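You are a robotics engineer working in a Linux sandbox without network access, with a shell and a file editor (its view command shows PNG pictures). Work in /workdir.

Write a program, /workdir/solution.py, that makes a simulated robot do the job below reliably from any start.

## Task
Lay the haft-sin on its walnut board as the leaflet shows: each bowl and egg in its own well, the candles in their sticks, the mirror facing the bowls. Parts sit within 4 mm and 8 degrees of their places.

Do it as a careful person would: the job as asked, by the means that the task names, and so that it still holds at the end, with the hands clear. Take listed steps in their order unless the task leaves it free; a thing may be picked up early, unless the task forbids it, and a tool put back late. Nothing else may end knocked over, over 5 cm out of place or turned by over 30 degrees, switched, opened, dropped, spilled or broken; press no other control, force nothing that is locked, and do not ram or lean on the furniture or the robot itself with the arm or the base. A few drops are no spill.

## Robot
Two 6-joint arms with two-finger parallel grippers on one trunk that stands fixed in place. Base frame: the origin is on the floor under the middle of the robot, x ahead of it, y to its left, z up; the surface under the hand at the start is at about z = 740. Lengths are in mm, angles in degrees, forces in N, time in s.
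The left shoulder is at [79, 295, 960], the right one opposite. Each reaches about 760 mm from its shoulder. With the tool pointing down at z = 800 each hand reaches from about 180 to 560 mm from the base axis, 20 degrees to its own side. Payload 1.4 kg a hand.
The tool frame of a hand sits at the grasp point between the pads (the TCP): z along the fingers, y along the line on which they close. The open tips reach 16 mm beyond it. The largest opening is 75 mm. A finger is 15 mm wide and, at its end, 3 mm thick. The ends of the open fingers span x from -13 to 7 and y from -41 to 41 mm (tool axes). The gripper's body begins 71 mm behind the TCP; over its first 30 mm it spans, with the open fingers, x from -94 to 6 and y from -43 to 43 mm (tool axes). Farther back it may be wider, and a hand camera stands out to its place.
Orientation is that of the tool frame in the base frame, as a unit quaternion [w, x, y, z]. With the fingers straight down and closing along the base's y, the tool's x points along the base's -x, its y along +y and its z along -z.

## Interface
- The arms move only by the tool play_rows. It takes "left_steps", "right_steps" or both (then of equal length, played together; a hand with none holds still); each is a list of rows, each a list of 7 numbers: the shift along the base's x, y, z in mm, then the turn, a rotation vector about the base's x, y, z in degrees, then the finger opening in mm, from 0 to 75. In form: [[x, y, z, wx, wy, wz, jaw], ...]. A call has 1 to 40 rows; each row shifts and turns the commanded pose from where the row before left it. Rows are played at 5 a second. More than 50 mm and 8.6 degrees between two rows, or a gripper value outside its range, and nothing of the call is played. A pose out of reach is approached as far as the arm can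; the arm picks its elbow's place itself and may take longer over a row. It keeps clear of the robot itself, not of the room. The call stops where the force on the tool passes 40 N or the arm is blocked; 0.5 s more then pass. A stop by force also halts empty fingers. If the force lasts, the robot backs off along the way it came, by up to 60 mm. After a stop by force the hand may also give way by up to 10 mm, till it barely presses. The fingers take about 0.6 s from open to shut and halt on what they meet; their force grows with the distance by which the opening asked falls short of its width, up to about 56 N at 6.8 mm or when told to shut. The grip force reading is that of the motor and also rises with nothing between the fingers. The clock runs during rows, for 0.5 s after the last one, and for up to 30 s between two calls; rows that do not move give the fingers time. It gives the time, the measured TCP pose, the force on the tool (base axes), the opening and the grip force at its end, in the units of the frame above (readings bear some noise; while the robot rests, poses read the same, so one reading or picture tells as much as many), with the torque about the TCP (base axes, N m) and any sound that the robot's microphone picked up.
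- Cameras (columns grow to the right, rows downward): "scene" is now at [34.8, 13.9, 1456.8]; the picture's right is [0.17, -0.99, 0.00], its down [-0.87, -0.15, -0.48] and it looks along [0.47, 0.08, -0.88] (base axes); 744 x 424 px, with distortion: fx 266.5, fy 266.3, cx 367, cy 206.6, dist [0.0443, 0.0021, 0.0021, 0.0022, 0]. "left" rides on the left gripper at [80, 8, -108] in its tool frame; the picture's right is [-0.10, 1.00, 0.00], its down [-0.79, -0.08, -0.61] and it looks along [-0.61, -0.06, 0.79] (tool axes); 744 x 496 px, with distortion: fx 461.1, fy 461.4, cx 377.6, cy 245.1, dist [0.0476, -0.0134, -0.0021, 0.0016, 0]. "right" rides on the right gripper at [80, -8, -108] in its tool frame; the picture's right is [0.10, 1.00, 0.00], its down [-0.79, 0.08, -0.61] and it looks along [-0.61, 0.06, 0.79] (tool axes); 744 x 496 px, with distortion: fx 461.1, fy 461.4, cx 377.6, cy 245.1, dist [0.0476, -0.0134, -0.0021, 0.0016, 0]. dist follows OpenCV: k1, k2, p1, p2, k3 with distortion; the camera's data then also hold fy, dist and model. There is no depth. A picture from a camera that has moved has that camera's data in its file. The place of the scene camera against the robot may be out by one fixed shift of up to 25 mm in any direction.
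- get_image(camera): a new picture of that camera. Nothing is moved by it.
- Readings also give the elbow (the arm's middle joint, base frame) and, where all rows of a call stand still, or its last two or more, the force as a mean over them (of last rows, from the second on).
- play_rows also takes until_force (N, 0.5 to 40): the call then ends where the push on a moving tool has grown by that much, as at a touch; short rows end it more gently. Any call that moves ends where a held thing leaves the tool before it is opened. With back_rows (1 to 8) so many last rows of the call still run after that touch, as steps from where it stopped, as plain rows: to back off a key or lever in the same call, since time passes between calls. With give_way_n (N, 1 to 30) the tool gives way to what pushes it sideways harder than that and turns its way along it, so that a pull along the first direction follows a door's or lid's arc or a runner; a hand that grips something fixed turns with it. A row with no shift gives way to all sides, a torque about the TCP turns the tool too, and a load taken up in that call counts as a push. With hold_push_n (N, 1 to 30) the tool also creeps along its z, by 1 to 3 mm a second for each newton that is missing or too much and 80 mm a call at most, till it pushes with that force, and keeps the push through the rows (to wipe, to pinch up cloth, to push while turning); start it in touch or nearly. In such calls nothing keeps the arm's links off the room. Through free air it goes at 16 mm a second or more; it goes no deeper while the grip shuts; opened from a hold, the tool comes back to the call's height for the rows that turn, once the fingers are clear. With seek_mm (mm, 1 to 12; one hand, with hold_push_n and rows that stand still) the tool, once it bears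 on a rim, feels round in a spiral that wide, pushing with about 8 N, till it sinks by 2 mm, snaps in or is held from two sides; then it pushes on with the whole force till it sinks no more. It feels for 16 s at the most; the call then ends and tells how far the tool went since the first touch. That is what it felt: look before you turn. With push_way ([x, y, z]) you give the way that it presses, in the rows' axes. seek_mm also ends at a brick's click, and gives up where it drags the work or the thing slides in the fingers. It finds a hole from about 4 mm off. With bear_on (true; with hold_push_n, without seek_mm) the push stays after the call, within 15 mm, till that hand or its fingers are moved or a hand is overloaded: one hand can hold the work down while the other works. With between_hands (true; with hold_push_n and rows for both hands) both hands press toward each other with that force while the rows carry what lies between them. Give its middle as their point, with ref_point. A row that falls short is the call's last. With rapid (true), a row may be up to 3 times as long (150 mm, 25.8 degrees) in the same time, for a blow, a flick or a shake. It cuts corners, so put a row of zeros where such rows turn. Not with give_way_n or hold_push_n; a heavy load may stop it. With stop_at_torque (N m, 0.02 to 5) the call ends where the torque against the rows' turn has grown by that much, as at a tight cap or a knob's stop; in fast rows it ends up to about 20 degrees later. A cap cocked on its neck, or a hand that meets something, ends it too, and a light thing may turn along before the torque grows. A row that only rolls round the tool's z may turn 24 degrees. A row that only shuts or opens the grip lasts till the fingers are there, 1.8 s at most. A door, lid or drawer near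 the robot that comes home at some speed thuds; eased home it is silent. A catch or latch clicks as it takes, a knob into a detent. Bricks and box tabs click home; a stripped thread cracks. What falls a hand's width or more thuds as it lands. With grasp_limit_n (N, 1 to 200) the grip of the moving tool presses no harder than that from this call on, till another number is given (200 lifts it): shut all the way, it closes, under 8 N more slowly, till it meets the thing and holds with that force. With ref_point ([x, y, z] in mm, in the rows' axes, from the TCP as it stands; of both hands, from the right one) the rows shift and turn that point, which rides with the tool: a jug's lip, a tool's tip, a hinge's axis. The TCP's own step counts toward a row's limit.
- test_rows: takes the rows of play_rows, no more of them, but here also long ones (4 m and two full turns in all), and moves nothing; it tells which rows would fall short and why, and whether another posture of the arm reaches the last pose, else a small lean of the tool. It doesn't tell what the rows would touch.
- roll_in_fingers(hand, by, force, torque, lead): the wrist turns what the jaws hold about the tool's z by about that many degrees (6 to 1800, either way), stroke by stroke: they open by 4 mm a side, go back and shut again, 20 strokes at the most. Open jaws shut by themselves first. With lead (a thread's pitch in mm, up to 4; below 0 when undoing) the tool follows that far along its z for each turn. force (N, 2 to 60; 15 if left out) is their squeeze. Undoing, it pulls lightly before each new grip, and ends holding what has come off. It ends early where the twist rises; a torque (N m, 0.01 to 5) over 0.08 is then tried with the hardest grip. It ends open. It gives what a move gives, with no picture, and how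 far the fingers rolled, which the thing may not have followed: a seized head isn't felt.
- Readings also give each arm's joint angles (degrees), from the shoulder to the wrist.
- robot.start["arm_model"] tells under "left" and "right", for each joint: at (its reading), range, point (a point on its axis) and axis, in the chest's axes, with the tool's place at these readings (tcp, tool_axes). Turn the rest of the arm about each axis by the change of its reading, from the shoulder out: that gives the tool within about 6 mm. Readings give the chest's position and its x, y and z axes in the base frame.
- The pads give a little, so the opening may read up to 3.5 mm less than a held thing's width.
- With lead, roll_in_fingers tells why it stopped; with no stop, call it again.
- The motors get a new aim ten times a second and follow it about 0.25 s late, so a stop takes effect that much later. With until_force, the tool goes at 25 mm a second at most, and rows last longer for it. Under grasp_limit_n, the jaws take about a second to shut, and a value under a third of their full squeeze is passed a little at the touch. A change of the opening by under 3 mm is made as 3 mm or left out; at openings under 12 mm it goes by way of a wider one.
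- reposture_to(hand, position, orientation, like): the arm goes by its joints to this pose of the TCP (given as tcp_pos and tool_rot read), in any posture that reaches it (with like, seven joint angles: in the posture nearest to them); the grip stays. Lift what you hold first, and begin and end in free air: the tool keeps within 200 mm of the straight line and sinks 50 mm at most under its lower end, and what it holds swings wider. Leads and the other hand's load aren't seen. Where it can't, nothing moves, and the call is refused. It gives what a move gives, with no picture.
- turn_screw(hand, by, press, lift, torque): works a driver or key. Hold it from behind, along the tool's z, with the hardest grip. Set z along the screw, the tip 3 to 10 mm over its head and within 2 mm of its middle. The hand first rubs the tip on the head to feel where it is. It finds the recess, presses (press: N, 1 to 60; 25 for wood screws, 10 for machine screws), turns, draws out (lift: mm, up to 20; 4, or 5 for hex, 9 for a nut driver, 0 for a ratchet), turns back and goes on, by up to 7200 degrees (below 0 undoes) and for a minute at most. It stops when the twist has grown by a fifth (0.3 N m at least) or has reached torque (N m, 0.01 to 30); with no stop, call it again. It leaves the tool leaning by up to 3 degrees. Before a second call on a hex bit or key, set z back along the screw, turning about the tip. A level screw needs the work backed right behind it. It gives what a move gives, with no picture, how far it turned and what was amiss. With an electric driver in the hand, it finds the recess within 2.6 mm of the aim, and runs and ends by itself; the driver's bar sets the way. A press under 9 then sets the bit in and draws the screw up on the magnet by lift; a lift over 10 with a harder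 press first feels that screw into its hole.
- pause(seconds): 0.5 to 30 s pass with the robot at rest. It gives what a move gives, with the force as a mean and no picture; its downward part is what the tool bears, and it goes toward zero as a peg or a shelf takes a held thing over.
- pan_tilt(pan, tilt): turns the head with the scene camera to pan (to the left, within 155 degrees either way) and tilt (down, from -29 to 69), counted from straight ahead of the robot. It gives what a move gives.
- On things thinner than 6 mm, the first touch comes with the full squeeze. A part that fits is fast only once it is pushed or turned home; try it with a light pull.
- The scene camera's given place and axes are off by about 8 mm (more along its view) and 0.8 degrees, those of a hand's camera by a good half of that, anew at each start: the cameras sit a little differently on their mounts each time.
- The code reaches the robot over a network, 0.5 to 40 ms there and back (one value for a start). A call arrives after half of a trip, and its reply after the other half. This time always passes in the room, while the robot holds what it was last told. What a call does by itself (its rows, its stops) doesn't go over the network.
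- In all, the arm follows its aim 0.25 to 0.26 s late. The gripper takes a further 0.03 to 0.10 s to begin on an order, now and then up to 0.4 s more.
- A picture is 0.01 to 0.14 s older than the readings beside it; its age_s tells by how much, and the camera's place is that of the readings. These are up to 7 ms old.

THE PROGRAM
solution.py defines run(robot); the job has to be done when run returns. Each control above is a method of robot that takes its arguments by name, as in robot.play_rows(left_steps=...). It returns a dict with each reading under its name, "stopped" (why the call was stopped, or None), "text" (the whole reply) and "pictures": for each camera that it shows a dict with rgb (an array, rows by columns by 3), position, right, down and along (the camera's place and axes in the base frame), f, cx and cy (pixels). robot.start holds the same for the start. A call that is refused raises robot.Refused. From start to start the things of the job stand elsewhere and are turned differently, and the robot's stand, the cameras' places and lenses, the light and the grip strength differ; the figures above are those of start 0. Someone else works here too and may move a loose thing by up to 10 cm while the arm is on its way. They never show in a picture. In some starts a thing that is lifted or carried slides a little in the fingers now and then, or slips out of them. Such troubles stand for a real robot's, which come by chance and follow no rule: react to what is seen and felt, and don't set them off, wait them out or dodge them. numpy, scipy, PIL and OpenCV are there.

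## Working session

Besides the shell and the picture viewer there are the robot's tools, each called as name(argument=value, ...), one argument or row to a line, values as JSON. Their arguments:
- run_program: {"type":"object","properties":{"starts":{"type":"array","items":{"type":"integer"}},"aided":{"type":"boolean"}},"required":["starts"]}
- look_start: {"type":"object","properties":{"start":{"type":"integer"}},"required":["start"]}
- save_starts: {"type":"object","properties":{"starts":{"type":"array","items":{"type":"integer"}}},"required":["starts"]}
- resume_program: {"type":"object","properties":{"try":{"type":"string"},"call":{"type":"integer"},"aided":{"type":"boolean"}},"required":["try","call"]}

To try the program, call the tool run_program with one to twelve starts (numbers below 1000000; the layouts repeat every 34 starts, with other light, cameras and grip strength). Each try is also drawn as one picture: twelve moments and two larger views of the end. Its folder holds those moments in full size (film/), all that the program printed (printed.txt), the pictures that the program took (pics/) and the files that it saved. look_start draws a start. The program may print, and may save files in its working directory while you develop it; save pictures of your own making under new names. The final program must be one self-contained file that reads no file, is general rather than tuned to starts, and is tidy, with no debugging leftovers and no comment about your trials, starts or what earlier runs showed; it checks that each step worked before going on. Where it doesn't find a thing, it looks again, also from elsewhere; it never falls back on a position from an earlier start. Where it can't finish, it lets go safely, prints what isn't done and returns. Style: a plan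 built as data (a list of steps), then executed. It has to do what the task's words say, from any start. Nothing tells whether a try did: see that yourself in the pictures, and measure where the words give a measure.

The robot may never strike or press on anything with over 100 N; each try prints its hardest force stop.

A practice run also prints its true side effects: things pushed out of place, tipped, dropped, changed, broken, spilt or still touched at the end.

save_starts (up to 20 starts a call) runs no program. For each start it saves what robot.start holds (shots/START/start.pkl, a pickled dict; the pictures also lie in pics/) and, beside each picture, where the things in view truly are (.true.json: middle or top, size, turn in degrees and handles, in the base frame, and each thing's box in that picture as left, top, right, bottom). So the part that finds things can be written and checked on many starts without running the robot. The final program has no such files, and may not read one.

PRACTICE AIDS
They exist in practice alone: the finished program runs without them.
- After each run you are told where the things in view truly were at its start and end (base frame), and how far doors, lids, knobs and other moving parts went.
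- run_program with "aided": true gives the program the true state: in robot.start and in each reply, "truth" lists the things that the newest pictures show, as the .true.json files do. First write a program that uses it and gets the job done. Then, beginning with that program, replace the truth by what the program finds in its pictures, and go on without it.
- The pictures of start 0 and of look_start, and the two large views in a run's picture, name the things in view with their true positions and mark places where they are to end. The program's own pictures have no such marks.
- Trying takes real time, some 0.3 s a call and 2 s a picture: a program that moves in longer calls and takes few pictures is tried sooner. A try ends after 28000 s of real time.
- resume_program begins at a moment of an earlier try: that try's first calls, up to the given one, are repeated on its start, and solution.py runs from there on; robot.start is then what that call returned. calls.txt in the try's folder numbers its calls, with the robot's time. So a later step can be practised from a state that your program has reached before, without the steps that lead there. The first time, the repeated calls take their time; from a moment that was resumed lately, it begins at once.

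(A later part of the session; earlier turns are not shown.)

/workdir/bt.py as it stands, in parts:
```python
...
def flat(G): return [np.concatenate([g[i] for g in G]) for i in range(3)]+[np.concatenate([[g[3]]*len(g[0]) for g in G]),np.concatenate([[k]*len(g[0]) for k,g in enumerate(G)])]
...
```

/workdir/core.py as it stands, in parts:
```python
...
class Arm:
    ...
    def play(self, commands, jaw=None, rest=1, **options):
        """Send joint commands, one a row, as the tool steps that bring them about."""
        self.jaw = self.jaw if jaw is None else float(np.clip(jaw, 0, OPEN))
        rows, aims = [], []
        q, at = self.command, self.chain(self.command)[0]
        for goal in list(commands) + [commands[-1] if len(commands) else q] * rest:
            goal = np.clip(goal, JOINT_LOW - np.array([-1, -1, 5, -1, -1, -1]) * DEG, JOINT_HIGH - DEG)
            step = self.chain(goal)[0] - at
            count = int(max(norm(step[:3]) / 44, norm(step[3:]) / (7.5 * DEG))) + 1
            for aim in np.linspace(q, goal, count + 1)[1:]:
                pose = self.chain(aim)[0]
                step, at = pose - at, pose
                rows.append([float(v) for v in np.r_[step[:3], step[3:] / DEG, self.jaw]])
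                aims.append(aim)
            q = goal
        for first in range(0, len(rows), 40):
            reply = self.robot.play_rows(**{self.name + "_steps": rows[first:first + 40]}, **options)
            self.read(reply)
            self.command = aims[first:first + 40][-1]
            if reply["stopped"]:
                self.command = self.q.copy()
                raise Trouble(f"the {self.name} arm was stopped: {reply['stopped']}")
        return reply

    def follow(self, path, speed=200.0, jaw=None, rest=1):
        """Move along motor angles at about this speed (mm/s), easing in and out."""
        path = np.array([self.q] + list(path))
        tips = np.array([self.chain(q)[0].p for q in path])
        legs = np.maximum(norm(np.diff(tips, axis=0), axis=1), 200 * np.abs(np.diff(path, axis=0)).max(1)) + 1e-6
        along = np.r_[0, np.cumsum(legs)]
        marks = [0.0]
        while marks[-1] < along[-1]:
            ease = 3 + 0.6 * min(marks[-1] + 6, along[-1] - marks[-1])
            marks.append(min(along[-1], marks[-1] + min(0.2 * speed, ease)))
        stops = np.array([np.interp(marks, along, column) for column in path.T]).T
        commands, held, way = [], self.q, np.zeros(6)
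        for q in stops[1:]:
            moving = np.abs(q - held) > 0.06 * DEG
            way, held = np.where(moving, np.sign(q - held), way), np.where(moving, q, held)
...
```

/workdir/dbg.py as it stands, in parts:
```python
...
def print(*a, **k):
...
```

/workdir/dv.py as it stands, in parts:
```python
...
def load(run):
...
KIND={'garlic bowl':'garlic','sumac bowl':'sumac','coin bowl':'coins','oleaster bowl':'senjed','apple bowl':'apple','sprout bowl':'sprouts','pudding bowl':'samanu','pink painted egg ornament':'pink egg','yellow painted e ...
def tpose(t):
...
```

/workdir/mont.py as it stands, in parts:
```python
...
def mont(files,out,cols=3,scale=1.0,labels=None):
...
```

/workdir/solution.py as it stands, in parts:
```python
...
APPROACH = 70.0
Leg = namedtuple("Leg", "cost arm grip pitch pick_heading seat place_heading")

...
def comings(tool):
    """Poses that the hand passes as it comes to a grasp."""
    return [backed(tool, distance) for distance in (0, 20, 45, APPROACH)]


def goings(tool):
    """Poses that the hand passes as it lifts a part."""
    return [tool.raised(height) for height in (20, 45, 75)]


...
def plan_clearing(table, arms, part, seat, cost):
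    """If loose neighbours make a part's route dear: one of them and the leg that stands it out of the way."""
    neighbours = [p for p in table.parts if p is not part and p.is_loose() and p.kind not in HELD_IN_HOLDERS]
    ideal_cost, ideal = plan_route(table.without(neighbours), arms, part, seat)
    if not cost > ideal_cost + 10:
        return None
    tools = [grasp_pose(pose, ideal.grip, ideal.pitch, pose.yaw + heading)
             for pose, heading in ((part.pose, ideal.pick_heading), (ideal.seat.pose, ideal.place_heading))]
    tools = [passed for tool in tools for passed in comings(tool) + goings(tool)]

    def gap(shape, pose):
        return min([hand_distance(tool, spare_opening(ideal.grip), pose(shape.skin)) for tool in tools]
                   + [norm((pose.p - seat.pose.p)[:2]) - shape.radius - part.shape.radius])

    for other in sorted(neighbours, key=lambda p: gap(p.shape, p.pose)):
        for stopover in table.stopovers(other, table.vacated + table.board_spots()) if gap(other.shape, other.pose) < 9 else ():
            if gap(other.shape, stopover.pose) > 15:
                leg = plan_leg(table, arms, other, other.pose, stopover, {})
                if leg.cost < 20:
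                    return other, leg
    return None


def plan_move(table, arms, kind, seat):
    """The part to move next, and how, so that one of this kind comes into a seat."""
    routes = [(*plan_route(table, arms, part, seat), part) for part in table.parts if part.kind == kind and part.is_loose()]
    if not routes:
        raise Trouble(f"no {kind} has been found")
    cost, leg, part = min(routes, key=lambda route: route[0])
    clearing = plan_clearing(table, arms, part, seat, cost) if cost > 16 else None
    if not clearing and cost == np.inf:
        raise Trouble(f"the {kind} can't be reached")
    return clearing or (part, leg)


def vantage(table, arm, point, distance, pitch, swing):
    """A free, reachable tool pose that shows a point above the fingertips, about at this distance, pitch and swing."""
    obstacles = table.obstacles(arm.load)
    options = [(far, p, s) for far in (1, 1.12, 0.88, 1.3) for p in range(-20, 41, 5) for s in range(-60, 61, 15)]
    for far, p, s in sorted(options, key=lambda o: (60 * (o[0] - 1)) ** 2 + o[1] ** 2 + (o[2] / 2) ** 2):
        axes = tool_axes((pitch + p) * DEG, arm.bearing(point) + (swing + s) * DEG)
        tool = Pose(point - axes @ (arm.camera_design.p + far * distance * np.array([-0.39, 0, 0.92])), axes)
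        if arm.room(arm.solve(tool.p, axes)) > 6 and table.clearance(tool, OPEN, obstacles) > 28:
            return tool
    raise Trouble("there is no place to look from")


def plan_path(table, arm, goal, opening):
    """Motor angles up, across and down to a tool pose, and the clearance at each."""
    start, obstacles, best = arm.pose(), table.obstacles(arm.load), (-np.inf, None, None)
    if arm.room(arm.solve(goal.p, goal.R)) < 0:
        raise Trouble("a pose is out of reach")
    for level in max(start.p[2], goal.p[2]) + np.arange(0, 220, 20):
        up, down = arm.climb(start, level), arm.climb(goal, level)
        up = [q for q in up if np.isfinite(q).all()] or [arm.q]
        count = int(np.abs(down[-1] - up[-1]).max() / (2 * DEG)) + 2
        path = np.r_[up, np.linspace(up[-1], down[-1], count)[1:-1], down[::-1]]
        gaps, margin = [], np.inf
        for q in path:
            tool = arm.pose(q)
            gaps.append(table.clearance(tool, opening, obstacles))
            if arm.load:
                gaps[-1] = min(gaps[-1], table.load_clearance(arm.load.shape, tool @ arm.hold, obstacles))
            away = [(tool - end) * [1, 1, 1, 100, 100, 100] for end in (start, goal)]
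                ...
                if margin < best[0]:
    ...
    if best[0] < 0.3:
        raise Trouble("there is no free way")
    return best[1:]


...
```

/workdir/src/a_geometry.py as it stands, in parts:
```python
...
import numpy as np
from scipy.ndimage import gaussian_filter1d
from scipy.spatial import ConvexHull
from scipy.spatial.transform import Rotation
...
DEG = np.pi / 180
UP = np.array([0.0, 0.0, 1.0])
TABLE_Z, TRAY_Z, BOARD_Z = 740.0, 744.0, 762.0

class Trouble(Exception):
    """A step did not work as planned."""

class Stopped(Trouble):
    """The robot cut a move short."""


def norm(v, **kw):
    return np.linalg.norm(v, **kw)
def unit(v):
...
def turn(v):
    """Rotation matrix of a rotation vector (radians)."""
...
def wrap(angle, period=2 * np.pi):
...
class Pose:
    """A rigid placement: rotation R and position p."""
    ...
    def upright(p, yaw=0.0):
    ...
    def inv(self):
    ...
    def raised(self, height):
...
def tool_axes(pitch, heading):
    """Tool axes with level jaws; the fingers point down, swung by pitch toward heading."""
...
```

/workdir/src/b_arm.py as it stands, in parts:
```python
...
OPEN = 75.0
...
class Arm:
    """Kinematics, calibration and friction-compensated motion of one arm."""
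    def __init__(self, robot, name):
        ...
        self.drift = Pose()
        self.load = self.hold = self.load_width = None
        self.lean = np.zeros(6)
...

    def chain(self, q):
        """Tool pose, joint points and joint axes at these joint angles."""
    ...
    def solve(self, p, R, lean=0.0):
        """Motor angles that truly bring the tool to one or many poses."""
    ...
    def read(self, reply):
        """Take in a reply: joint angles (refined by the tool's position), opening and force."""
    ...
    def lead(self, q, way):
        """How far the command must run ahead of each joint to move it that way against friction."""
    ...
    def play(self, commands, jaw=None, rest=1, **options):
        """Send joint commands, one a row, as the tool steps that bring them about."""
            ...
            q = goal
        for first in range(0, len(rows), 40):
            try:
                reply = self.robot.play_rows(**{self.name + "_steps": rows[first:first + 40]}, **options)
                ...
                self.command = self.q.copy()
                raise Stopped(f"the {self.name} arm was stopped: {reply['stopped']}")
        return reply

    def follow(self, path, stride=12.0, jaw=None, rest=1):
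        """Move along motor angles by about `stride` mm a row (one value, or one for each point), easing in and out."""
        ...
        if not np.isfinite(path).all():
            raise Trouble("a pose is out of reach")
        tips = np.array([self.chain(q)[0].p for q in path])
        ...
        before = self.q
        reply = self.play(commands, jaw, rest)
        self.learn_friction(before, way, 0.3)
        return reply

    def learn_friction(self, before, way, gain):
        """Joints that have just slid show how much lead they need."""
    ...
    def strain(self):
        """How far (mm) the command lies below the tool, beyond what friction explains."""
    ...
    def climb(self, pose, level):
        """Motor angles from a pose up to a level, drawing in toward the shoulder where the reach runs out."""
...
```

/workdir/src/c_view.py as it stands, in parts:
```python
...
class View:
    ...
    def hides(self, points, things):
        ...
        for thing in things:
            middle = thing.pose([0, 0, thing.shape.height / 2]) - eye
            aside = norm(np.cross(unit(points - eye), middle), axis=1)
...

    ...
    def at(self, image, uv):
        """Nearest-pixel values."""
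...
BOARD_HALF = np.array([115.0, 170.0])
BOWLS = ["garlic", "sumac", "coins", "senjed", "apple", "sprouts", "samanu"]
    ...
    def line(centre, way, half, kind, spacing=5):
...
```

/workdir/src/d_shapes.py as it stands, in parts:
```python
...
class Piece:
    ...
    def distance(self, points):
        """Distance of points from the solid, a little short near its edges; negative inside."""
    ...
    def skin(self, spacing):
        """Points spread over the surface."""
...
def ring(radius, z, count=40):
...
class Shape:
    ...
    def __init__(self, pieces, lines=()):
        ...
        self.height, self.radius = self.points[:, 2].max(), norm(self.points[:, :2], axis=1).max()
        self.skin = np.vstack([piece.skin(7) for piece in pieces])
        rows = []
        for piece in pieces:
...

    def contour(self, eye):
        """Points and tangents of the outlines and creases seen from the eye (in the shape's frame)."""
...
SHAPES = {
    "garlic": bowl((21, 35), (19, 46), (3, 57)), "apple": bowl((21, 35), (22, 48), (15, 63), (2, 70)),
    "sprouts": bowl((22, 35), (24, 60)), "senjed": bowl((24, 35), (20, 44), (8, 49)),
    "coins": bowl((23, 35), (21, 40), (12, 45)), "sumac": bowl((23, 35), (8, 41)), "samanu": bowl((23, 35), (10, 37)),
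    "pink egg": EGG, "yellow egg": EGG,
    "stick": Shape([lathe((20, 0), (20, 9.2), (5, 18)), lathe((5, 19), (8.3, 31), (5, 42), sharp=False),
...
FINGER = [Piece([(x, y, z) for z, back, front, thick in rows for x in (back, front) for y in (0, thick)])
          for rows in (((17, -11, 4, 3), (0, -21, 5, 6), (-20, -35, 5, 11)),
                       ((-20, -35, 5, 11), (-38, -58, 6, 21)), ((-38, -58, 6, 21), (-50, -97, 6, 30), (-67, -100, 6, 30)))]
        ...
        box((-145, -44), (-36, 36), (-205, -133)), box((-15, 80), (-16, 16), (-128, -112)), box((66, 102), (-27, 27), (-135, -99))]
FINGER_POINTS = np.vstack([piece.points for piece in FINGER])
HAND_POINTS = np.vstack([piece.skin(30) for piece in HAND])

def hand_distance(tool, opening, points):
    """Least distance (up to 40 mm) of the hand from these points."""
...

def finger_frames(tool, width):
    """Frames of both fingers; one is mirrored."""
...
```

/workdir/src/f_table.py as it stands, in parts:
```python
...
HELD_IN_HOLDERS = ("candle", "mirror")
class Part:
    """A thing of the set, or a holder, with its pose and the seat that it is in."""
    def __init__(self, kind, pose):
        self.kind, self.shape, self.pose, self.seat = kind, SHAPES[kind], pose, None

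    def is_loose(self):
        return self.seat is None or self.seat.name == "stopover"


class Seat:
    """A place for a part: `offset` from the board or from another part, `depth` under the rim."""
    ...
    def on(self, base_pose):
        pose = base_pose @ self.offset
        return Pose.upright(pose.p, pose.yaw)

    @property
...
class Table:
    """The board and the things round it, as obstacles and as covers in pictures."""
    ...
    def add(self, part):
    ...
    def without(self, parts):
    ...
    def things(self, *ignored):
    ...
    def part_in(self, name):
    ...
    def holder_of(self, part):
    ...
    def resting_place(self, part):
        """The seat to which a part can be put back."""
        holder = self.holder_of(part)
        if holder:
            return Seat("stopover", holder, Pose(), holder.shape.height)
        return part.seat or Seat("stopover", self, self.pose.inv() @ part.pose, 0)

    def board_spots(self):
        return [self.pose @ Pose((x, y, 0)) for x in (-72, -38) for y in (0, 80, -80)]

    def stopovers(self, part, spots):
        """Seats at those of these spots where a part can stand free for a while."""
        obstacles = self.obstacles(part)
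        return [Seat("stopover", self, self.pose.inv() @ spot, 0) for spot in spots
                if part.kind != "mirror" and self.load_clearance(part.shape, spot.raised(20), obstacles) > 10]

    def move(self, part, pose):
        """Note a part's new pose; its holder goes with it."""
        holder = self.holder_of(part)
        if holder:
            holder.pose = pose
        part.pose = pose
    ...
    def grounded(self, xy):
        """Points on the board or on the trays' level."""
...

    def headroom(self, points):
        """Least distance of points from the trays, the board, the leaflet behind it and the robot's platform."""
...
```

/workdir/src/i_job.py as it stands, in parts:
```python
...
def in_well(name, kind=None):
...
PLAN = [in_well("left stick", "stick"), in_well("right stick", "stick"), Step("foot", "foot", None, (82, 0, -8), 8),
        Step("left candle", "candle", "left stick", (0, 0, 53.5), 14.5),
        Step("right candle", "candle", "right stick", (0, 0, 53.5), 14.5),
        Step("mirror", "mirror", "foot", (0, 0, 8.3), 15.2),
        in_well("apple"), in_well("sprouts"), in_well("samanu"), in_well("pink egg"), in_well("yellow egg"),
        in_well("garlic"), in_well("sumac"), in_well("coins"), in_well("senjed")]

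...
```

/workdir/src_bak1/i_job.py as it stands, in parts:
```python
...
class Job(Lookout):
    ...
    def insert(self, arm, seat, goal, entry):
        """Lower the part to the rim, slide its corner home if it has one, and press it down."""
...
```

```bash
cd /workdir; export OMP_NUM_THREADS=1; cat > keep.py <<'E'
from dv import *
from scipy.optimize import minimize
D=pickle.load(open('runs/020_start110/keep.pkl','rb'))
import re
print(Counter(re.sub(r'[\d.\-]+','',d[4]).split(': ',2)[-1][:60] for d in D))
bad=np.array(['body' in d[4] for d in D]);g=np.array([1 if d[0]=='left' else -1 for d in D])
poses=[Pose(d[1],d[2]) for d in D]
pts=np.r_[HAND_POINTS,FINGER_POINTS+[0,37,0],FINGER_POINTS*[1,-1,1]-[0,37,0]]
W=np.array([p(pts) for p in poses]);W[...,1]*=g[:,None]
def gap(x):
    cyl=np.maximum(np.hypot(W[...,0]-x[0],W[...,1]-295)-x[1],W[...,2]-x[2]);pl=np.maximum.reduce([W[...,0]-x[3],W[...,2]-x[4],np.abs(W[...,1])-x[5]])
    return cyl.min(1),pl.min(1)
def loss(x): return np.log1p(np.exp(np.clip(np.minimum(*gap(x))*np.where(bad,1,-1)/4,-30,30))).sum()
x=np.array([79,80,1000,150,900,400.]);r=minimize(loss,x,method='Powell');x=r.x;print(bad.sum(),len(bad),x,r.fun)
c,p=gap(x);G=np.minimum(c,p)
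for k in np.argsort(-G*bad)[:8]: print('bad',G[k].round(),c[k].round(),p[k].round(),D[k][0],D[k][1],D[k][3]/DEG,D[k][4][-60:])
print('ok but inside',np.sort(G[~bad])[:20])
E
python3 keep.py
```

```text
Counter({'every row is in reach': 579, "the arm would meet the robot's body; short by  mm and  degre": 121})
121 700 [ 23.06  79.7  973.29 157.29 857.17 411.87] 59.150372098234214
bad 10.0 87.0 10.0 right [ 303.31 -480.03  839.27] [-40.1   -6.34 155.94 -13.71  81.04  -9.13] ol turned by [-9.0, 5.0, -11.0] degrees about the base axes)
bad 7.0 197.0 7.0 left [210.5    9.95 815.44] [ 59.5   22.15 116.37  41.69  69.34 -90.62] ool turned by [12.0, 7.0, -5.0] degrees about the base axes)
bad 6.0 104.0 6.0 left [222.31 456.57 775.64] [-40.1    6.72 150.57  11.3  107.51  56.13] ol turned by [-15.0, -2.0, 0.0] degrees about the base axes)
bad 6.0 10.0 6.0 right [ 195.22 -269.02  856.44] [ 40.69 -34.17 158.59  50.23 126.73  81.1 ] 0 degrees; no clear posture reaches the last pose from here)
bad 5.0 34.0 5.0 right [ 184.12 -210.93  844.34] [ 24.31 -12.83 148.11  43.98  90.81  47.47] 0 degrees; no clear posture reaches the last pose from here)
bad 4.0 84.0 4.0 left [216.11 163.39 773.25] [  11.08   21.49  146.42   29.52   38.82 -111.95] ool turned by [12.0, 1.0, -8.0] degrees about the base axes)
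bad 4.0 71.0 4.0 left [201.98 127.04 857.64] [ 53.21  11.65 122.19  52.1   91.    -9.48] ol turned by [-14.0, 27.0, 3.0] degrees about the base axes)
bad 4.0 255.0 4.0 left [229.28 -54.99 787.45] [ 64.3   37.81  98.31  45.05  74.77 -94.47] ool turned by [13.0, 5.0, -4.0] degrees about the base axes)
ok but inside [-17.32 -14.82 -13.95 -12.19  -7.79  -4.62  -2.76  -2.15  -0.95  -0.23  -0.15  -0.09   0.31   0.57   2.42   2.94   3.3    3.38   3.66   3.7 ]
```

```bash
cd /workdir; export OMP_NUM_THREADS=1; python3 - <<'E'
from dv import *
import re
for s in (102,104,107,108,115,120,126):
    L=load(f'018_start{s}')['log'];o=[]
    for i,e in enumerate(L):
        if e['load'] is not None and e['things'][e['load']][0]=='candle' and e['tag'].startswith('standoff'):
            p=e['things'][e['load']][1];t=min([t for t in e['truth'] if 'candle' in t['name'] and 'red' in t['name']],key=lambda t:norm(t['centre']-p));o.append((i,t['centre'][2],t['tilt']))
    print(s,o,[(t['centre'][2],t['tilt'],t['foot_top_z']) for t in L[-1]['truth'] if 'red' in t['name']])
E
awk '/^== left candle/{c++} /^== right candle/{exit} c==1' runs/018_start108/log.txt | tail -42; grep -h "truly, at the end" -r runs/018_start108/printed.txt | head -1 | cut -c1-100; python3 -c "
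import json;j=json.load(open('shots/0/pics/000_scene.true.json'));j=j if isinstance(j,list) else j['things']
print([t for t in j if 'candle' in t['name']][:2])"
```

```text
102 [(57, 849.0, 2), (63, 849.0, 1)] [(848.0, 0, [806.0, 891.0]), (848.0, 0, [806.0, 891.0])]
104 [(57, 855.0, 1), (58, 851.0, 1), (65, 849.0, 0)] [(851.0, 1, [808.0, 893.0]), (849.0, 2, [806.0, 891.0])]
107 [(78, 849.0, 2), (86, 849.0, 0)] [(849.0, 0, [806.0, 891.0]), (848.0, 0, [806.0, 891.0])]
108 [(50, 852.0, 1), (58, 849.0, 1)] [(852.0, 1, [809.0, 894.0]), (849.0, 0, [806.0, 891.0])]
115 [(68, 849.0, 1), (75, 849.0, 2)] [(849.0, 1, [806.0, 891.0]), (849.0, 0, [806.0, 891.0])]
120 [(162, 849.0, 0), (169, 849.0, 0)] [(849.0, 1, [806.0, 891.0]), (849.0, 0, [806.0, 891.0])]
126 [(55, 850.0, 0), (63, 852.0, 0)] [(849.0, 3, [806.0, 892.0]), (851.0, 0, [809.0, 894.0])]
#46 c167 pick candle
refit candle [2.3 0.  0.1] [-0.  0. -0.] 0.99
grasp candle [1.4 0.1 1.7] [ 0.  -0.5  0.9] 1.68 14.8
#47 c174 pick candle
gripped candle [-0.1  1.7 -1.6] [-0.  -0.2  0. ] 0.97
#48 c177 aim candle
hold candle [ 0.2  0.2 -0.1] [-0.2 -0.6  0.2] 0.95
seat stick [-0.6 -0.  -0.4] [ 0. -0. -0.] 0.94
aim left candle [ 0.9 -2.7 13.3] [ 0.4 -0.  -0.4] 6.47
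#49 c184 aim candle
hold candle [ 0.1  0.1 -0. ] [-0.1 -0.4  0.1] 0.91
seat stick [-0.3 -0.3  0.1] [ 0. -0.  0.] 0.79
aim left candle [-0.9 -0.4 -0.9] [ 0.1  0.1 -0. ] 0.84
  lower  [0.2 0.9 3.7] [ 0.5 -0.3  0. ] 0.0 -1.8 -2.8 0.6
  lower  [0.2 0.9 3.5] [ 0.5 -0.3  0. ] 0.93 -2.1 -1.7 -0.2
  lower  [-0.7  0.2 -1.2] [0.2 0.  0. ] 0.0 -1.8 -2.5 1.0
  lower  [-0.1  0.7 -0.9] [ 0.3 -0.1  0. ] 1.55 0.5 0.2 1.7
  lower  [-0.3  0.4 -2.4] [0.2 0.  0. ] 2.84 -2.3 -2.3 0.7
  lower  [-0.2  0.4 -2.4] [0.2 0.  0. ] 3.67 -1.4 -0.8 0.8
  lower  [-0.   0.5 -2.6] [ 0.3 -0.   0. ] 4.78 -1.8 -1.1 1.4
  press  [ 1.   1.1 10.3] [ 0.3 -0.2  0.1] 4.83 -1.2 -1.4 2.5
  press  [ 1.2  1.1 10.1] [ 0.3 -0.3  0. ] 7.27 -1.3 -1.1 2.9
  press  [2.  1.3 9.7] [ 0.4 -0.4 -0. ] 9.29 -2.0 -1.9 1.9
  press  [1.4 1.1 9.3] [ 0.5 -0.5 -0. ] 11.8 -0.9 -1.2 3.8
  press  [1.3 1.3 9. ] [ 0.5 -0.5  0. ] 14.52 -1.6 -1.9 4.0
  press  [1.5 1.5 8.7] [ 0.5 -0.5 -0. ] 17.13 -0.3 -1.1 4.8
  press  [1.6 1.4 8. ] [ 0.5 -0.5  0. ] 19.3 -1.3 -2.2 4.3
  press  [1.4 1.4 6.7] [ 0.4 -0.4  0. ] 20.75 -2.9 -2.8 5.4
  press  [1.6 1.6 6. ] [ 0.4 -0.5  0. ] 22.86 -2.8 -2.3 5.2
  press  [1.8 1.8 5.9] [ 0.5 -0.5  0. ] 25.51 -1.7 -1.6 6.0
  press  [1.7 1.8 4.6] [ 0.5 -0.5  0. ] 26.69 -0.3 -0.9 6.5
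  press  [1.6 1.5 4.5] [ 0.5 -0.5  0. ] 29.74 -1.4 -1.1 6.0
  press  [1.6 1.5 4.2] [ 0.5 -0.5  0. ] 31.81 -2.3 -2.6 6.6
  press  [1.8 1.5 3.5] [ 0.5 -0.5  0. ] 33.94 -2.2 -1.8 7.0
  press  [1.6 1.5 1.4] [ 0.4 -0.4  0. ] 34.55 -2.1 -2.1 7.4
  press  [ 1.6  1.9 -1.3] [ 0.4 -0.3 -0. ] 34.07 -1.2 -1.2 6.7
#50 c208 standoff 
hold candle [ 0.2  0.2 -0.3] [-0.2  0.6  0.2] 0.97
seat stick [ 0.3  0.6 -2.1] [-0.1  0.   0. ] 0.6
pressed left candle [1.6 1.6 1.1] [0. 0. 0.] 0.36
#51 c212 carry_out candle
seated? candle [0.9 0.2 1.2] [-0.1  0.3  0. ] 0.96
[{'name': 'brass candlestick', 'centre': [405.0, -139.0, 778.0], 'size': [40.0, 40.0, 68.0], 'yaw': -92.0, 'tilt': 0, 'foot_top_z': [744.0, 812.0], 'box': [431, 207, 445, 220]}, {'name': 'red candle', 'centre': [485.0, -140.0, 786.0], 'size': [16.0, 16.0, 85.0], 'yaw': -92.0, 'tilt': 0, 'foot_top_z': [744.0, 829.0]}]
```

```bash
cd /workdir; export OMP_NUM_THREADS=1; python3 - <<'E'
def sub(p,a,b):
    s=open(p).read();assert s.count(a)==1,(p,a,s.count(a));open(p,'w').write(s.replace(a,b))
p='src/a_geometry.py'
sub(p,'''from scipy.ndimage import gaussian_filter1d
''','''from scipy.ndimage import gaussian_filter1d, maximum_filter1d
from scipy.sparse import coo_matrix
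from scipy.sparse.csgraph import dijkstra
''')
sub(p,'TABLE_Z, TRAY_Z, BOARD_Z = 740.0, 744.0, 762.0','TRAY_Z, BOARD_Z = 744.0, 762.0')
sub(p,'''class Stopped(Trouble):
    """The robot cut a move short."""


''','')
p='src/b_arm.py'
sub(p,'self.load = self.hold = self.load_width = None','self.load = self.hold = self.first_hold = self.load_width = None')
sub(p,'''        for first in range(0, len(rows), 40):
''','''        fell_short = False
        for first in range(0, len(rows), 40):
''')
sub(p,'''                raise Stopped(f"the {self.name} arm was stopped: {reply['stopped']}")
        return reply
''','''                raise Trouble(f"the {self.name} arm was stopped: {reply['stopped']}")
            fell_short |= "out of reach" in reply["text"]
        if fell_short:
            self.renew_command()

    def renew_command(self):
        """After a move that fell short the command isn't known any more; set it anew, to where the arm rests."""
        self.command = self.q + self.lead(self.q, 0)
        tool = self.chain(self.command)[0]
        try:
            reply = self.robot.reposture_to(hand=self.name, position=tool.p.tolist(),
                                            orientation=np.roll(Rotation.from_matrix(tool.R).as_quat(), 1).tolist(),
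                                            like=np.insert(self.command / DEG, 2, 0).tolist())
        except self.robot.Refused:
            return
        self.read(reply)
''')
sub(p,'''        reply = self.play(commands, jaw, rest)
        self.learn_friction(before, way, 0.3)
        return reply
''','''        self.play(commands, jaw)
        self.learn_friction(before, way, 0.3)
''')
sub(p,'def follow(self, path, stride=12.0, jaw=None, rest=1):','def follow(self, path, stride=12.0, jaw=None):')
p='src/d_shapes.py'
sub(p,'''        self.skin = np.vstack([piece.skin(7) for piece in pieces])
''','''        self.middle = UP * self.height / 2
        self.skin = np.vstack([piece.skin(7) for piece in pieces])
''')
sub(p,'''    def contour(self, eye):''','''    def laid(self, spot, yaw, tilt, roll=0.0):
        """The pose in which it touches the ground with its middle over a spot, leaning by `tilt` toward `yaw`."""
        R = turn(UP * yaw) @ turn(np.array([0, tilt, 0])) @ turn(UP * roll)
        return Pose(spot - [*(R @ self.middle)[:2], (self.points @ R[2]).min()], R)

    def contour(self, eye):''')
sub(p,'''FINGER_POINTS = np.vstack([piece.points for piece in FINGER])
''','''FINGER_POINTS = np.vstack([piece.skin(12) for piece in FINGER] + [piece.points for piece in FINGER])
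''')
sub(p,'''def finger_frames(''','''def hand_points(opening):
    fingers = FINGER_POINTS + [0, opening / 2, 0]
    return np.r_[HAND_POINTS, fingers, fingers * [1, -1, 1]]


def finger_frames(''')
sub('src/c_view.py','middle = thing.pose([0, 0, thing.shape.height / 2]) - eye','middle = thing.middle - eye')
p='src/f_table.py'
sub(p,'''        self.kind, self.shape, self.pose, self.seat = kind, SHAPES[kind], pose, None

''','''        self.kind, self.shape, self.pose, self.seat = kind, SHAPES[kind], pose, None

    @property
    def middle(self):
        return self.pose(self.shape.middle)

''')
sub(p,'''        pose = base_pose @ self.offset
        return Pose.upright(pose.p, pose.yaw)
''','''        return Pose(base_pose(self.offset.p), turn(UP * base_pose.yaw) @ self.offset.R)
''')
sub(p,'''    def board_spots(self):
        return [self.pose @ Pose((x, y, 0)) for x in (-72, -38) for y in (0, 80, -80)]

    def stopovers(self, part, spots):
        """Seats at those of these spots where a part can stand free for a while."""
        obstacles = self.obstacles(part)
        return [Seat("stopover", self, self.pose.inv() @ spot, 0) for spot in spots
                if part.kind != "mirror" and self.load_clearance(part.shape, spot.raised(20), obstacles) > 10]
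''','''    def board_spots(self):
        return [self.pose @ Pose((x, y, 0)) for x in (-72, -38) for y in (0, 80, -80)]

    def roomy_spots(self, part):
        """The few spots on the board or the trays that have most room round them."""
        others = self.obstacles(part)
        return sorted(self.vacated + self.board_spots(), key=lambda spot: -norm(others - spot.p, axis=1).min(initial=150))[:5]

    def stopovers(self, part, poses):
        """Seats at those of these poses where a part can be left free for a while."""
        obstacles = self.obstacles(part)
        return [Seat("stopover", self, self.pose.inv() @ pose, 0) for pose in poses
                if (part.kind != "mirror" or pose.tilt > 45 * DEG) and self.load_clearance(part.shape, pose.raised(20), obstacles) > 10]
''')
sub(p,'''        holder = self.holder_of(part)
        if holder:
            holder.pose = pose
        part.pose = pose''','''        holder = self.holder_of(part)
        if holder and pose.tilt < 20 * DEG:
            holder.pose = Pose.upright(pose.p, pose.yaw)
        part.pose = pose''')
s=open(p).read();a=s.index('    def headroom(');
s=s[:a]+'''    def headroom(self, points, floor=TRAY_Z + 4):
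        """Least distance of points from the trays, the board, the leaflet behind it and the robot's platform and shoulders."""
        x, y, z = self.pose.local(points).T
        board = np.maximum.reduce([np.abs(x) - BOARD_HALF[0], np.abs(y) - BOARD_HALF[1], z])
        leaflet = np.maximum.reduce([240 - x, np.abs(y) - 260, z - 260])
        x, y, z = points.T
        platform, shoulders = np.maximum(x - 168, z - 875), np.hypot(x - 70, np.abs(y) - 295) - 60
        return min(board.min(), leaflet.min(), platform.min(), shoulders.min(), z.min() - floor)

    def clearance(self, tool, opening, obstacles):
        """Least distance (up to 40 mm) of the hand from everything."""
        return min(hand_distance(tool, opening, obstacles), self.headroom(tool(hand_points(opening))))

    def load_clearance(self, shape, pose, obstacles):
        local = pose.local(obstacles)
        local = local[norm(local[:, :2], axis=1) < shape.radius + 40]
        return min(shape.envelope.distance(local).min(initial=40), self.headroom(pose(shape.envelope.points)))

    def relief(self, points, berth, *ignored):
        """How high the ground and the things rise within `berth` mm of each of these points."""
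        def cells(xy):
            return tuple(np.moveaxis(np.clip(np.round((xy[..., :2] - [0, -900]) / 4).astype(int), 0, [249, 449]), -1, 0))

        ground = self.grounded(np.moveaxis(np.mgrid[0:1000:4.0, -900:900:4.0], 0, -1))
        heights, tops = np.float32(ground[..., 2]), self.obstacles(*ignored)
        heights[(ground[..., 0] < 168)] = 875
        heights[self.pose.local(ground)[..., 0] > 240] = 1100
        np.maximum.at(heights, cells(tops), tops[:, 2])
        return cv2.dilate(heights, cv2.getStructuringElement(cv2.MORPH_ELLIPSE, (berth // 4 * 2 + 1,) * 2))[cells(points)]


'''
open(p,'w').write(s)
E
cat > src/h_plan.py <<'E'
# ---------------------------------------------------------------- choosing arms and grips

# A grip: the width between the pads, its height on the part, how far toward the fingertips it lies, the headings
# that it allows in the part's frame (None for a round part), its cost, and how wide the fingers open for it.
Grip = namedtuple("Grip", "width height depth headings cost spare", defaults=(None, 0, 20))
GRIPS = {**{kind: [Grip(54, 28, 6)] for kind in BOWLS}, "pink egg": [Grip(38.5, 36, 4)], "yellow egg": [Grip(38.5, 36, 4)],
         "stick": [Grip(26.6, 57, 4)], "candle": [Grip(16, 48, 3), Grip(16, 65, 7, None, 2)],
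         "foot": [Grip(49.6, 20.5, 10, (0, 180)), Grip(23.6, 20.5, 10, (90, -90), 2)],
         "mirror": [Grip(57, 58, 2, (0,)), Grip(57, 71, 6, (0,), 2)]}
# Further grips for parts that lie low or close by something.
FALLEN_GRIPS = {**{kind: [Grip(54, 28, 11, None, 4, 9)] for kind in BOWLS},
                **{kind: [Grip(38.5, 36, 10, None, 3, 10), Grip(37, 36, 21, None, 30, 8)] for kind in ("pink egg", "yellow egg")},
                "stick": [Grip(26.6, 57, 10, None, 2, 12)], "candle": [Grip(16, 55, 13, None, 2, 14), Grip(16, 55, 16, None, 8, 10)],
                "foot": [Grip(49.6, 16, 12, (0, 180), 4, 12), Grip(55, 4, 8, (0, 180), 6, 14), Grip(32, 4, 8, (90, -90), 6, 14)],
                "mirror": [Grip(57, 58, 17, (0,), 4, 14), Grip(57, 58, 19, (0,), 10, 14)]}
PITCHES = np.arange(-180, 180, 5) * DEG
APPROACH = 70.0
Leg = namedtuple("Leg", "cost arm grip pitch pick_heading seat place_heading", defaults=[None] * 6)


def spare_opening(grip):
    return min(OPEN, grip.width + grip.spare)


def grasp_pose(part_pose, grip, pitch, heading):
    """The tool's pose for a grip at a pitch and heading in the part's own frame."""
    axes = tool_axes(pitch, heading)
    return part_pose @ Pose(grip.height * UP - axes @ [-4.5, 0, grip.depth], axes)


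def backed(tool, distance):
    return tool @ Pose((0, 0, -distance))


def comings(tool):
    """Poses that the hand passes as it comes to a grasp."""
    return [backed(tool, distance) for distance in (0, 20, 45, APPROACH)]


def goings(tool):
    """Poses that the hand passes as it lifts a part."""
    return [tool.raised(height) for height in (20, 45, 75)]


class Stances:
    """The ways in which an arm can have its hand round a part at a pose, for each pitch in the part's frame.

    Where the work must be `exact`, a stretched arm, which is hard to steer, and a view from straight above cost more."""

    def __init__(self, table, arm, part, pose, grip, exact):
        self.table, self.part, self.pose, self.grip, self.known = table, part, pose, grip, {}
        bearing = arm.bearing(pose.p)
        self.headings = np.array(grip.headings) * DEG if grip.headings else \
            np.arange(-180, 180, 10) * DEG + (bearing - pose.yaw) * (pose.tilt < 5 * DEG)
        R = pose.R @ tool_axes(PITCHES[:, None], self.headings)
        p = pose(grip.height * UP) - R @ [-4.5, 0, grip.depth]
        angles = np.array([arm.solve(p + shift, R) for shift in (0, 30 * UP, -APPROACH * R[..., 2])])
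        room, elbow = arm.room(angles).min(0), np.nan_to_num(angles[0, ..., 2]) / DEG
        swing = wrap(np.arctan2(-R[..., 0, 1], R[..., 1, 1]) - bearing) / DEG
        pitch, slant = np.arctan2(-R[..., 2, 0], -R[..., 2, 2]) / DEG, np.arcsin(R[..., 2, 1].clip(-1, 1)) / DEG
        self.strain = 0.1 * np.maximum(14 - room, 0) ** 2 + (0.07 if exact else 0.02) * np.maximum(62 - elbow, 0) ** 2 \
            + (swing / 35) ** 2 + 0.5 * ((pitch - 15) / 15) ** 2 + (slant / 12) ** 2 + 6 * (pitch < -11) * (1 + exact)
        self.strain[(room < 2) | (np.abs(swing) > 111) | (np.abs(pitch - 10) > 61) | (np.abs(slant) > 35)] = np.inf
        self.bounds = self.strain.min(1)

    @cached_property
    def surroundings(self):
        own, others = self.pose(self.part.shape.skin), self.table.obstacles(self.part)
        return own, others[norm(others - self.pose.p, axis=1) < 330], min(own[:, 2].min(), TRAY_Z)

    def crowding(self, tool):
        """The cost of how near the hand comes to the ground, to the part itself and to its neighbours."""
        (own, others, floor), opening = self.surroundings, spare_opening(self.grip)
        hand = hand_points(opening)
        tips = self.table.headroom(tool(hand[hand[:, 2] >= -20]), floor)
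        body = self.table.headroom(tool(hand[hand[:, 2] < -20]))
        slack = tips > -0.5 and body > 2 and min(hand_distance(passed, opening, own) for passed in comings(tool))
        gap = slack > 2 and min(hand_distance(passed, opening, others) for passed in comings(tool) + goings(tool))
        if not gap > 1:
            return np.inf
        return max(10 - gap, 0) ** 2 + 0.6 * max(8 - min(slack + 0.5 * (20 - self.grip.spare), body), 0) ** 2 + max(3 - tips, 0) ** 2

    def best(self, k):
        """The least cost at the k-th pitch, and its heading."""
        if k not in self.known:
            self.known[k] = (np.inf, 0.0)
            for j in np.argsort(self.strain[k]):
                if self.strain[k, j] < self.known[k][0]:
                    cost = self.strain[k, j] + self.crowding(grasp_pose(self.pose, self.grip, PITCHES[k], self.headings[j]))
                    self.known[k] = min(self.known[k], (cost, self.headings[j]))
        return self.known[k]


class Router:
    """Finds by which arms, grips and stopovers a part can be brought to a seat."""

    def __init__(self, table, arms, part):
        self.table, self.arms, self.part, self.known = table, arms, part, {}

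    def stances(self, arm, pose, grip, exact):
        key = (arm.name, grip, exact, *np.round(np.r_[pose.p, pose.R.ravel()], 3))
        if key not in self.known:
            self.known[key] = Stances(self.table, arm, self.part, pose, grip, exact)
        return self.known[key]

    def leg(self, source, seat, limit=np.inf):
        """The best arm and grip to take the part from a pose to a seat, if that costs less than a limit."""
        best, kind = Leg(limit), self.part.kind
        if self.table.load_clearance(self.part.shape, seat.pose.raised(22), self.table.obstacles(self.part)) < 4:
            return Leg(np.inf)
        for arm in [arm for arm in self.arms if min(arm.side * source.p[1], arm.side * seat.pose.p[1]) > -320]:
            for grip in GRIPS[kind] + (FALLEN_GRIPS[kind] if source.tilt > 25 * DEG else []):
                picks, places = self.stances(arm, source, grip, False), self.stances(arm, seat.pose, grip, seat.depth > 0)
                bounds = grip.cost + picks.bounds + places.bounds
                for k in np.argsort(bounds):
                    if bounds[k] < best.cost and grip.cost + picks.best(k)[0] + places.bounds[k] < best.cost:
                        (pick, pick_heading), (place, place_heading) = picks.best(k), places.best(k)
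                        if grip.cost + pick + place < best.cost:
                            best = Leg(grip.cost + pick + place, arm, grip, PITCHES[k], pick_heading, seat, place_heading)
        return best if best.arm else Leg(np.inf)

    def laid_at(self, spots, tilt):
        """Stopovers at which the part leans or lies by so many degrees, whichever way."""
        rolls = {"foot": (0, 90), "mirror": (180,)}.get(self.part.kind, (0,))
        return self.table.stopovers(self.part, [self.part.shape.laid(spot.p, self.table.pose.yaw + yaw * DEG, tilt * DEG, roll * DEG)
                                                for spot in spots for yaw in range(0, 360, 45) for roll in rolls])

    def standing_at(self, spots):
        """Stopovers at which the part stands, or leans so little that it rights itself."""
        if self.part.kind in HELD_IN_HOLDERS:
            return [Seat("stopover", holder, Pose(), holder.shape.height) for holder in self.table.holders
                    if holder.kind.startswith(self.part.kind)]
        return self.table.stopovers(self.part, spots) + self.laid_at(spots, 12)

    def route(self, seat):
        """The cost and first leg of the best route to a seat: directly or by a stopover.

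        A fallen part may have to be stood up first, and before that be laid down so that it can be."""
        source, detour = self.part.pose, 60 if self.part.kind == "candle" else 12
        best = self.leg(source, seat)
        cost, plans = best.cost, [(stopover, [seat]) for stopover in self.table.stopovers(self.part, self.table.board_spots())]
        if source.tilt > 25 * DEG:
            spots = self.table.roomy_spots(self.part)
            plans += [(stopover, []) for stopover in self.standing_at(spots)]
            plans += [(stopover, [seat] + self.standing_at([spot])) for spot in spots for stopover in self.laid_at([spot], 90)]
        for stopover, sequels in plans:
            toll = 2 * detour + 12 if stopover.pose.tilt > 25 * DEG else detour if sequels else 25
            first = self.leg(source, stopover, cost - toll) if cost > toll else Leg(np.inf)
            for sequel in sequels or [None] if first.arm else ():
                total = toll + first.cost + (self.leg(stopover.pose, sequel, cost - toll - first.cost).cost if sequel else 0)
                if total < cost:
                    cost, best = total, first
        return cost, best


def plan_clearing(table, arms, part, seat, cost):
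    """If loose neighbours make a part's route dear: one of them and the leg that stands it out of the way."""
    neighbours = [p for p in table.parts if p is not part and p.is_loose() and p.kind not in HELD_IN_HOLDERS]
    ideal_cost, ideal = Router(table.without(neighbours), arms, part).route(seat)
    if not cost > ideal_cost + 10:
        return None
    tools = [grasp_pose(pose, ideal.grip, ideal.pitch, heading)
             for pose, heading in ((part.pose, ideal.pick_heading), (ideal.seat.pose, ideal.place_heading))]
    tools = [passed for tool in tools for passed in comings(tool) + goings(tool)]

    def gap(shape, pose):
        return min([hand_distance(tool, spare_opening(ideal.grip), pose(shape.skin)) for tool in tools]
                   + [norm((pose.p - seat.pose.p)[:2]) - shape.radius - part.shape.radius])

    for other in sorted(neighbours, key=lambda p: gap(p.shape, p.pose)):
        router = Router(table, arms, other)
        for stopover in table.stopovers(other, table.vacated + table.board_spots()) if gap(other.shape, other.pose) < 9 else ():
            if gap(other.shape, stopover.pose) > 15:
                leg = router.leg(other.pose, stopover, 20 if cost < 80 else 80)
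                if leg.arm:
                    return other, leg
    return None


def plan_move(table, arms, kind, seat):
    """The part to move next, and how, so that one of this kind comes into a seat."""
    routes = [(*Router(table, arms, part).route(seat), part) for part in table.parts if part.kind == kind and part.is_loose()]
    if not routes:
        raise Trouble(f"no {kind} has been found")
    cost, leg, part = min(routes, key=lambda route: route[0])
    clearing = plan_clearing(table, arms, part, seat, cost) if cost > 16 else None
    if not clearing and cost == np.inf:
        raise Trouble(f"the {kind} can't be reached")
    return clearing or (part, leg)


# ---------------------------------------------------------------- finding free ways

def vantage(table, arm, point, distance, pitch, swing):
    """A free, reachable tool pose that shows a point above the fingertips, about at this distance, pitch and swing."""
    obstacles = table.obstacles(arm.load)
    options = [(far, p, s) for far in (1, 1.12, 0.88, 1.3) for p in range(-30, 41, 5) for s in range(-75, 76, 15)]
    for far, p, s in sorted(options, key=lambda o: (60 * (o[0] - 1)) ** 2 + o[1] ** 2 + (o[2] / 2) ** 2):
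        axes = tool_axes((pitch + p) * DEG, arm.bearing(point) + (swing + s) * DEG)
        tool = Pose(point - axes @ (arm.camera_design.p + far * distance * np.array([-0.39, 0, 0.92])), axes)
        if arm.room(arm.solve(tool.p, axes)) > 6 and table.clearance(tool, OPEN, obstacles) > 28:
            return tool
    raise Trouble("there is no place to look from")


def cheapest_way(tolls, levels, first, last):
    """Cells of a grid, from the first to the last, along which the tolls for going and for climbing add up least."""
    number, links = np.arange(tolls.size).reshape(tolls.shape), []
    for shift in ((1, 0), (0, 1), (1, 1), (1, -1)):
        a, b = number[1:-1, 1:-1].ravel(), np.roll(number, shift, (0, 1))[1:-1, 1:-1].ravel()
        length = np.hypot(STRIDE * norm(shift), levels.flat[a] - levels.flat[b])
        links.append((length * (tolls.flat[a] + tolls.flat[b]), a, b))
    costs, a, b = np.hstack(links)
    before = dijkstra(coo_matrix((costs, (a.astype(int), b.astype(int))), (tolls.size,) * 2).tocsr(), False, number[first], True)[1]
    way = [number[last]]
    while before[way[-1]] >= 0:
        way.append(before[way[-1]])
    return np.unravel_index(way[::-1], tolls.shape)


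STRIDE = 15.0


def low_crossing(table, arm, start, goal):
    """Tool poses from over one pose to over another that take a load round the things between, close to the ground."""
    count = int(norm((goal.p - start.p)[:2]) / STRIDE) + 1
    ahead = (goal.p - start.p) * [1, 1, 0] / count
    i, j = np.mgrid[-7:count + 8, -12:13][..., None]
    places = start.p * [1, 1, 0] + i * ahead + j * STRIDE * unit(np.cross(UP, ahead))
    facing = tool_axes(0, np.arctan2(*(places - arm.root)[..., 1::-1].transpose(2, 0, 1)))
    gone, left = (norm((places - end.p)[..., :2], axis=-1) for end in (start, goal))
    first, last = (Rotation.from_matrix(tool_axes(0, arm.bearing(end.p)).T @ end.R).as_rotvec() for end in (start, goal))
    turns = first + (last - first) * (gone / (gone + left))[..., None]
    R = facing @ Rotation.from_rotvec(turns.reshape(-1, 3)).as_matrix().reshape(facing.shape)
    load = arm.hold(np.r_[arm.load.shape.skin[::3], arm.load.shape.envelope.points])
    body = np.r_[load, hand_points(arm.width)] @ R.swapaxes(-1, -2) + places[..., None, :]
    tight, wide = ((table.relief(body, berth, arm.load) - body[..., 2]).max(-1) + 14 for berth in (8, 20))
    levels = np.where(np.minimum(gone, left) < 25, tight, wide)
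    fall = levels + body[..., :len(load), 2].min(-1) - table.grounded(places[..., :2])[..., 2]
    x, y, _ = np.moveaxis(table.pose.local(places), -1, 0)
    astray = (np.abs(x - 15) > 135) | (np.abs(y) > 450) | (arm.room(arm.solve(places + levels[..., None] * UP, R)) < 4)
    way = cheapest_way(1 + fall / 20 + 40 * astray, levels, (7, 12), (count + 7, 12))
    places = np.c_[places[way][:, :2], maximum_filter1d(levels[way], 3)]
    places[0, 2], places[-1, 2] = max(places[0, 2], start.p[2]), max(places[-1, 2], goal.p[2])
    places[1:-1] = gaussian_filter1d(places, 0.7, axis=0, mode="nearest")[1:-1]
    return [Pose(*pose) for pose in zip(places, R[way])]


def possible_paths(table, arm, start, goal):
    """Ways to a tool pose, the lowest first, each as motor angles going up, and then across and down."""
    if arm.load and norm((goal.p - start.p)[:2]) > 3 * STRIDE:
        crossing = low_crossing(table, arm, start, goal)
        for extra in (0, 8):
            poses = [pose.raised(extra) for pose in crossing] + [goal]
            yield arm.line(poses[0]), np.vstack([arm.line(b, a) for a, b in zip(poses, poses[1:])])
    for level in max(start.p[2], goal.p[2]) + np.arange(0, 220, 20):
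        up, down = [q for q in arm.climb(start, level) if np.isfinite(q).all()] or [arm.q], arm.climb(goal, level)
        count = int(np.abs(down[-1] - up[-1]).max() / (2 * DEG)) + 2
        yield np.array(up), np.r_[np.linspace(up[-1], down[-1], count)[1:-1], down[::-1]]


def plan_path(table, arm, goal, opening):
    """Motor angles along a free way to a tool pose, and the clearance at each."""
    start, obstacles, best = arm.pose(), table.obstacles(arm.load), (-np.inf, None)
    if arm.room(arm.solve(goal.p, goal.R)) < 0:
        raise Trouble("a pose is out of reach")

    def gap(tool):
        load = table.load_clearance(arm.load.shape, tool @ arm.hold, obstacles) if arm.load else 40
        return min(table.clearance(tool, opening, obstacles), load)

    def needed(tool):
        away = min(norm(np.delete((tool - end) * [1, 1, 1, 100, 100, 100], 2)) for end in (start, goal))
        return min(8 if arm.load else 20, 3 + 0.3 * away)

    for up, onward in possible_paths(table, arm, start, goal):
        margin = 1.0 if np.isfinite(up).all() and arm.room(onward).min() > 0 else -np.inf
        for q in onward:
            if margin > best[0]:
                tool = arm.pose(q)
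                margin = min(margin, gap(tool) / needed(tool)) if norm((tool - goal) * [1, 1, 1, 100, 100, 100]) > 8 else margin
        if margin > best[0]:
            best = (margin, np.r_[up, onward])
        if margin >= 1:
            break
    if best[0] < 0.3:
        raise Trouble("there is no free way")
    return best[1], np.array([gap(arm.pose(q)) for q in best[1]])


E
cat > plantest.py <<'E'
from dv import *
import time
def world(s):
    class Rb: start=pickle.load(open(f'shots/{s}/start.pkl','rb'))
    T=[]
    for c in('scene','left','right'):
        j=json.load(open(f'shots/{s}/pics/000_{c}.true.json'));j=j if isinstance(j,list) else j['things']
        for t in j:
            if not any(u['name']==t['name'] and u['centre']==t['centre'] for u in T): T.append(t)
    B=[t for t in T if 'board' in t['name']][0];tb=Table(Pose.upright(np.array(B['centre'])+[0,0,11],(B['yaw']+90)*DEG))
    for t in T:
        if t['name'] in KIND: tb.add(Part(KIND[t['name']],tpose(t)))
    return tb,[Arm(Rb,h) for h in('left','right')]
def txt(tb,p,l):
    t=f"{p.kind[:3]}:{l.arm.name[0]}{l.pitch/DEG:.0f}"+"'"*(l.grip.cost>0)+('' if l.seat.depth else f'@{l.seat.offset.p[0]:.0f},{l.seat.offset.p[1]:.0f}')
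    for w,pose,h in(('P',p.pose,l.pick_heading),('S',l.seat.pose,l.place_heading)):
        tool=grasp_pose(pose,l.grip,l.pitch,h);e=l.arm.solve(tool.p,tool.R)[2]/DEG
        tools=comings(tool)+goings(tool);op=spare_opening(l.grip)
        g,u=min([(min(hand_distance(x,op,u.pose(u.shape.skin)) for x in tools),u.kind) for u in tb.things(p)])
        if g<7: t+=f"[{w}{g:.0f}{u[:4]}]"
        if e<52: t+=f"[{w}e{e:.0f}]"
    return t
def carry(tb,p,l):
    a=l.arm;tool=grasp_pose(p.pose,l.grip,l.pitch,l.pick_heading);a.load=p;a.hold=tool.inv()@p.pose;a.width=l.grip.width
    st=tool.raised(14+(16 if tb.holder_of(p) else 0));a.q=a.solve(st.p,st.R);goal=grasp_pose(l.seat.pose,l.grip,l.pitch,l.place_heading).raised(l.seat.depth+15)
    try: path,gaps=plan_path(tb,a,goal,a.width)
    finally: a.load=None
    P=np.array([(a.pose(q)@a.hold)(p.shape.points)[:,2].min() for q in path]);X=np.array([a.pose(q).p for q in path])
    fall=P-tb.grounded(X[:,:2])[:,2];ds=np.r_[0,norm(np.diff(X,axis=0),axis=1)];return fall,ds,X,gaps
if __name__=='__main__':
  F=[];im=[]
  for s in range(int(sys.argv[1]),34,int(sys.argv[2])):
    tb,A=world(s);t0=time.time();o=[];fl=[];pic=np.full((400,1000,3),255,np.uint8);px=lambda x:np.int32(np.c_[500-(x[:,1]-tb.pose.p[1]),200-(x[:,0]-tb.pose.p[0])])
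    for u in tb.things(): cv2.polylines(pic,[px(u.pose(ring(u.shape.radius,0)))],True,(0,0,0))
    cv2.polylines(pic,[px(tb.pose([[-115,-170,0],[115,-170,0],[115,170,0],[-115,170,0]]))],True,(0,0,0))
    for st in PLAN:
        base=tb if st.base is None else tb.part_in(st.base);seat=Seat(st.name,base,Pose(st.offset),st.depth);n=0
        while not tb.part_in(st.name) and n<6:
            try: p,l=plan_move(tb,A,st.kind,seat);fall,ds,X,gaps=carry(tb,p,l)
            except Trouble as e: o.append(str(e).upper() if 'found' not in str(e) else '');break
            t=txt(tb,p,l);n+=1;fl.append(f'{fall.max():.0f}');F.append((fall@ds/ds.sum(),ds.sum(),ds[fall>45].sum()/ds.sum()))
            for u,v,f in zip(px(X),px(X)[1:],fall): cv2.line(pic,tuple(map(int,u)),tuple(map(int,v)),(0,160,0) if f<30 else (0,160,255) if f<55 else (0,0,255),2)
            if p.pose.p[2]<749 and p.kind not in HELD_IN_HOLDERS: tb.vacated.append(p.pose)
            p.pose,p.seat=l.seat.pose,l.seat
            if n>1 or '[' in t or '@' in t or p.kind in('mirror',) or l.pitch<-.2: o.append(t)
    print(s,*o,'|',*fl,f'{time.time()-t0:.0f}s',flush=True);im.append(pic)
  print(np.mean(F,0));mont(im[:6],f'v/routes{sys.argv[1]}.png',2,.8)
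E
python3 - <<'E'
p='/workdir/src/i_job.py';s=open(p).read()
s=s.replace('''in_well("garlic"), in_well("sumac"), in_well("coins"), in_well("senjed")]''','''in_well("senjed"), in_well("coins"), in_well("sumac"), in_well("garlic")]''').replace('(0, 0, 53.5), 14.5','(0, 0, 52), 16')
open(p,'w').write(s)
E
python3 plantest.py 0 6
```

```text
0 pin:r25@-72,80 foo:r40 mir:r45 | 32 37 37 32 75 75 32 32 76 77 19 32 40 32 32 32 6s
6 foo:r30'@-38,80 foo:r30 mir:r30 pin:r30[Se50] | 32 37 32 15 75 75 34 32 51 32 32 32 32 32 32 32 5s
12 mir:r40 pin:r15@-72,0 pin:l35 | 32 37 32 75 75 32 32 54 32 32 15 32 35 33 33 32 7s
18 foo:r20@-38,-80 foo:l15 yel:r15@25,-232 pin:r15@35,-388 mir:r65'[Se51] pin:r15@-72,-80 pin:l15 | 32 37 32 15 75 75 15 15 37 32 51 32 32 15 32 34 45 32 32 7s
24 foo:r30'@-72,0 foo:l30 can:l60'[Pe45] yel:r15@19,-248 pin:r15@1,-403 mir:r65' pin:r15@-72,-80 pin:l15 | 32 37 32 15 75 75 15 15 32 34 54 32 32 15 32 61 58 59 32 6s
30 mir:r35 | 32 37 32 75 75 32 32 54 73 60 32 34 43 43 32 7s
[ 22.69 336.77   0.07]
```

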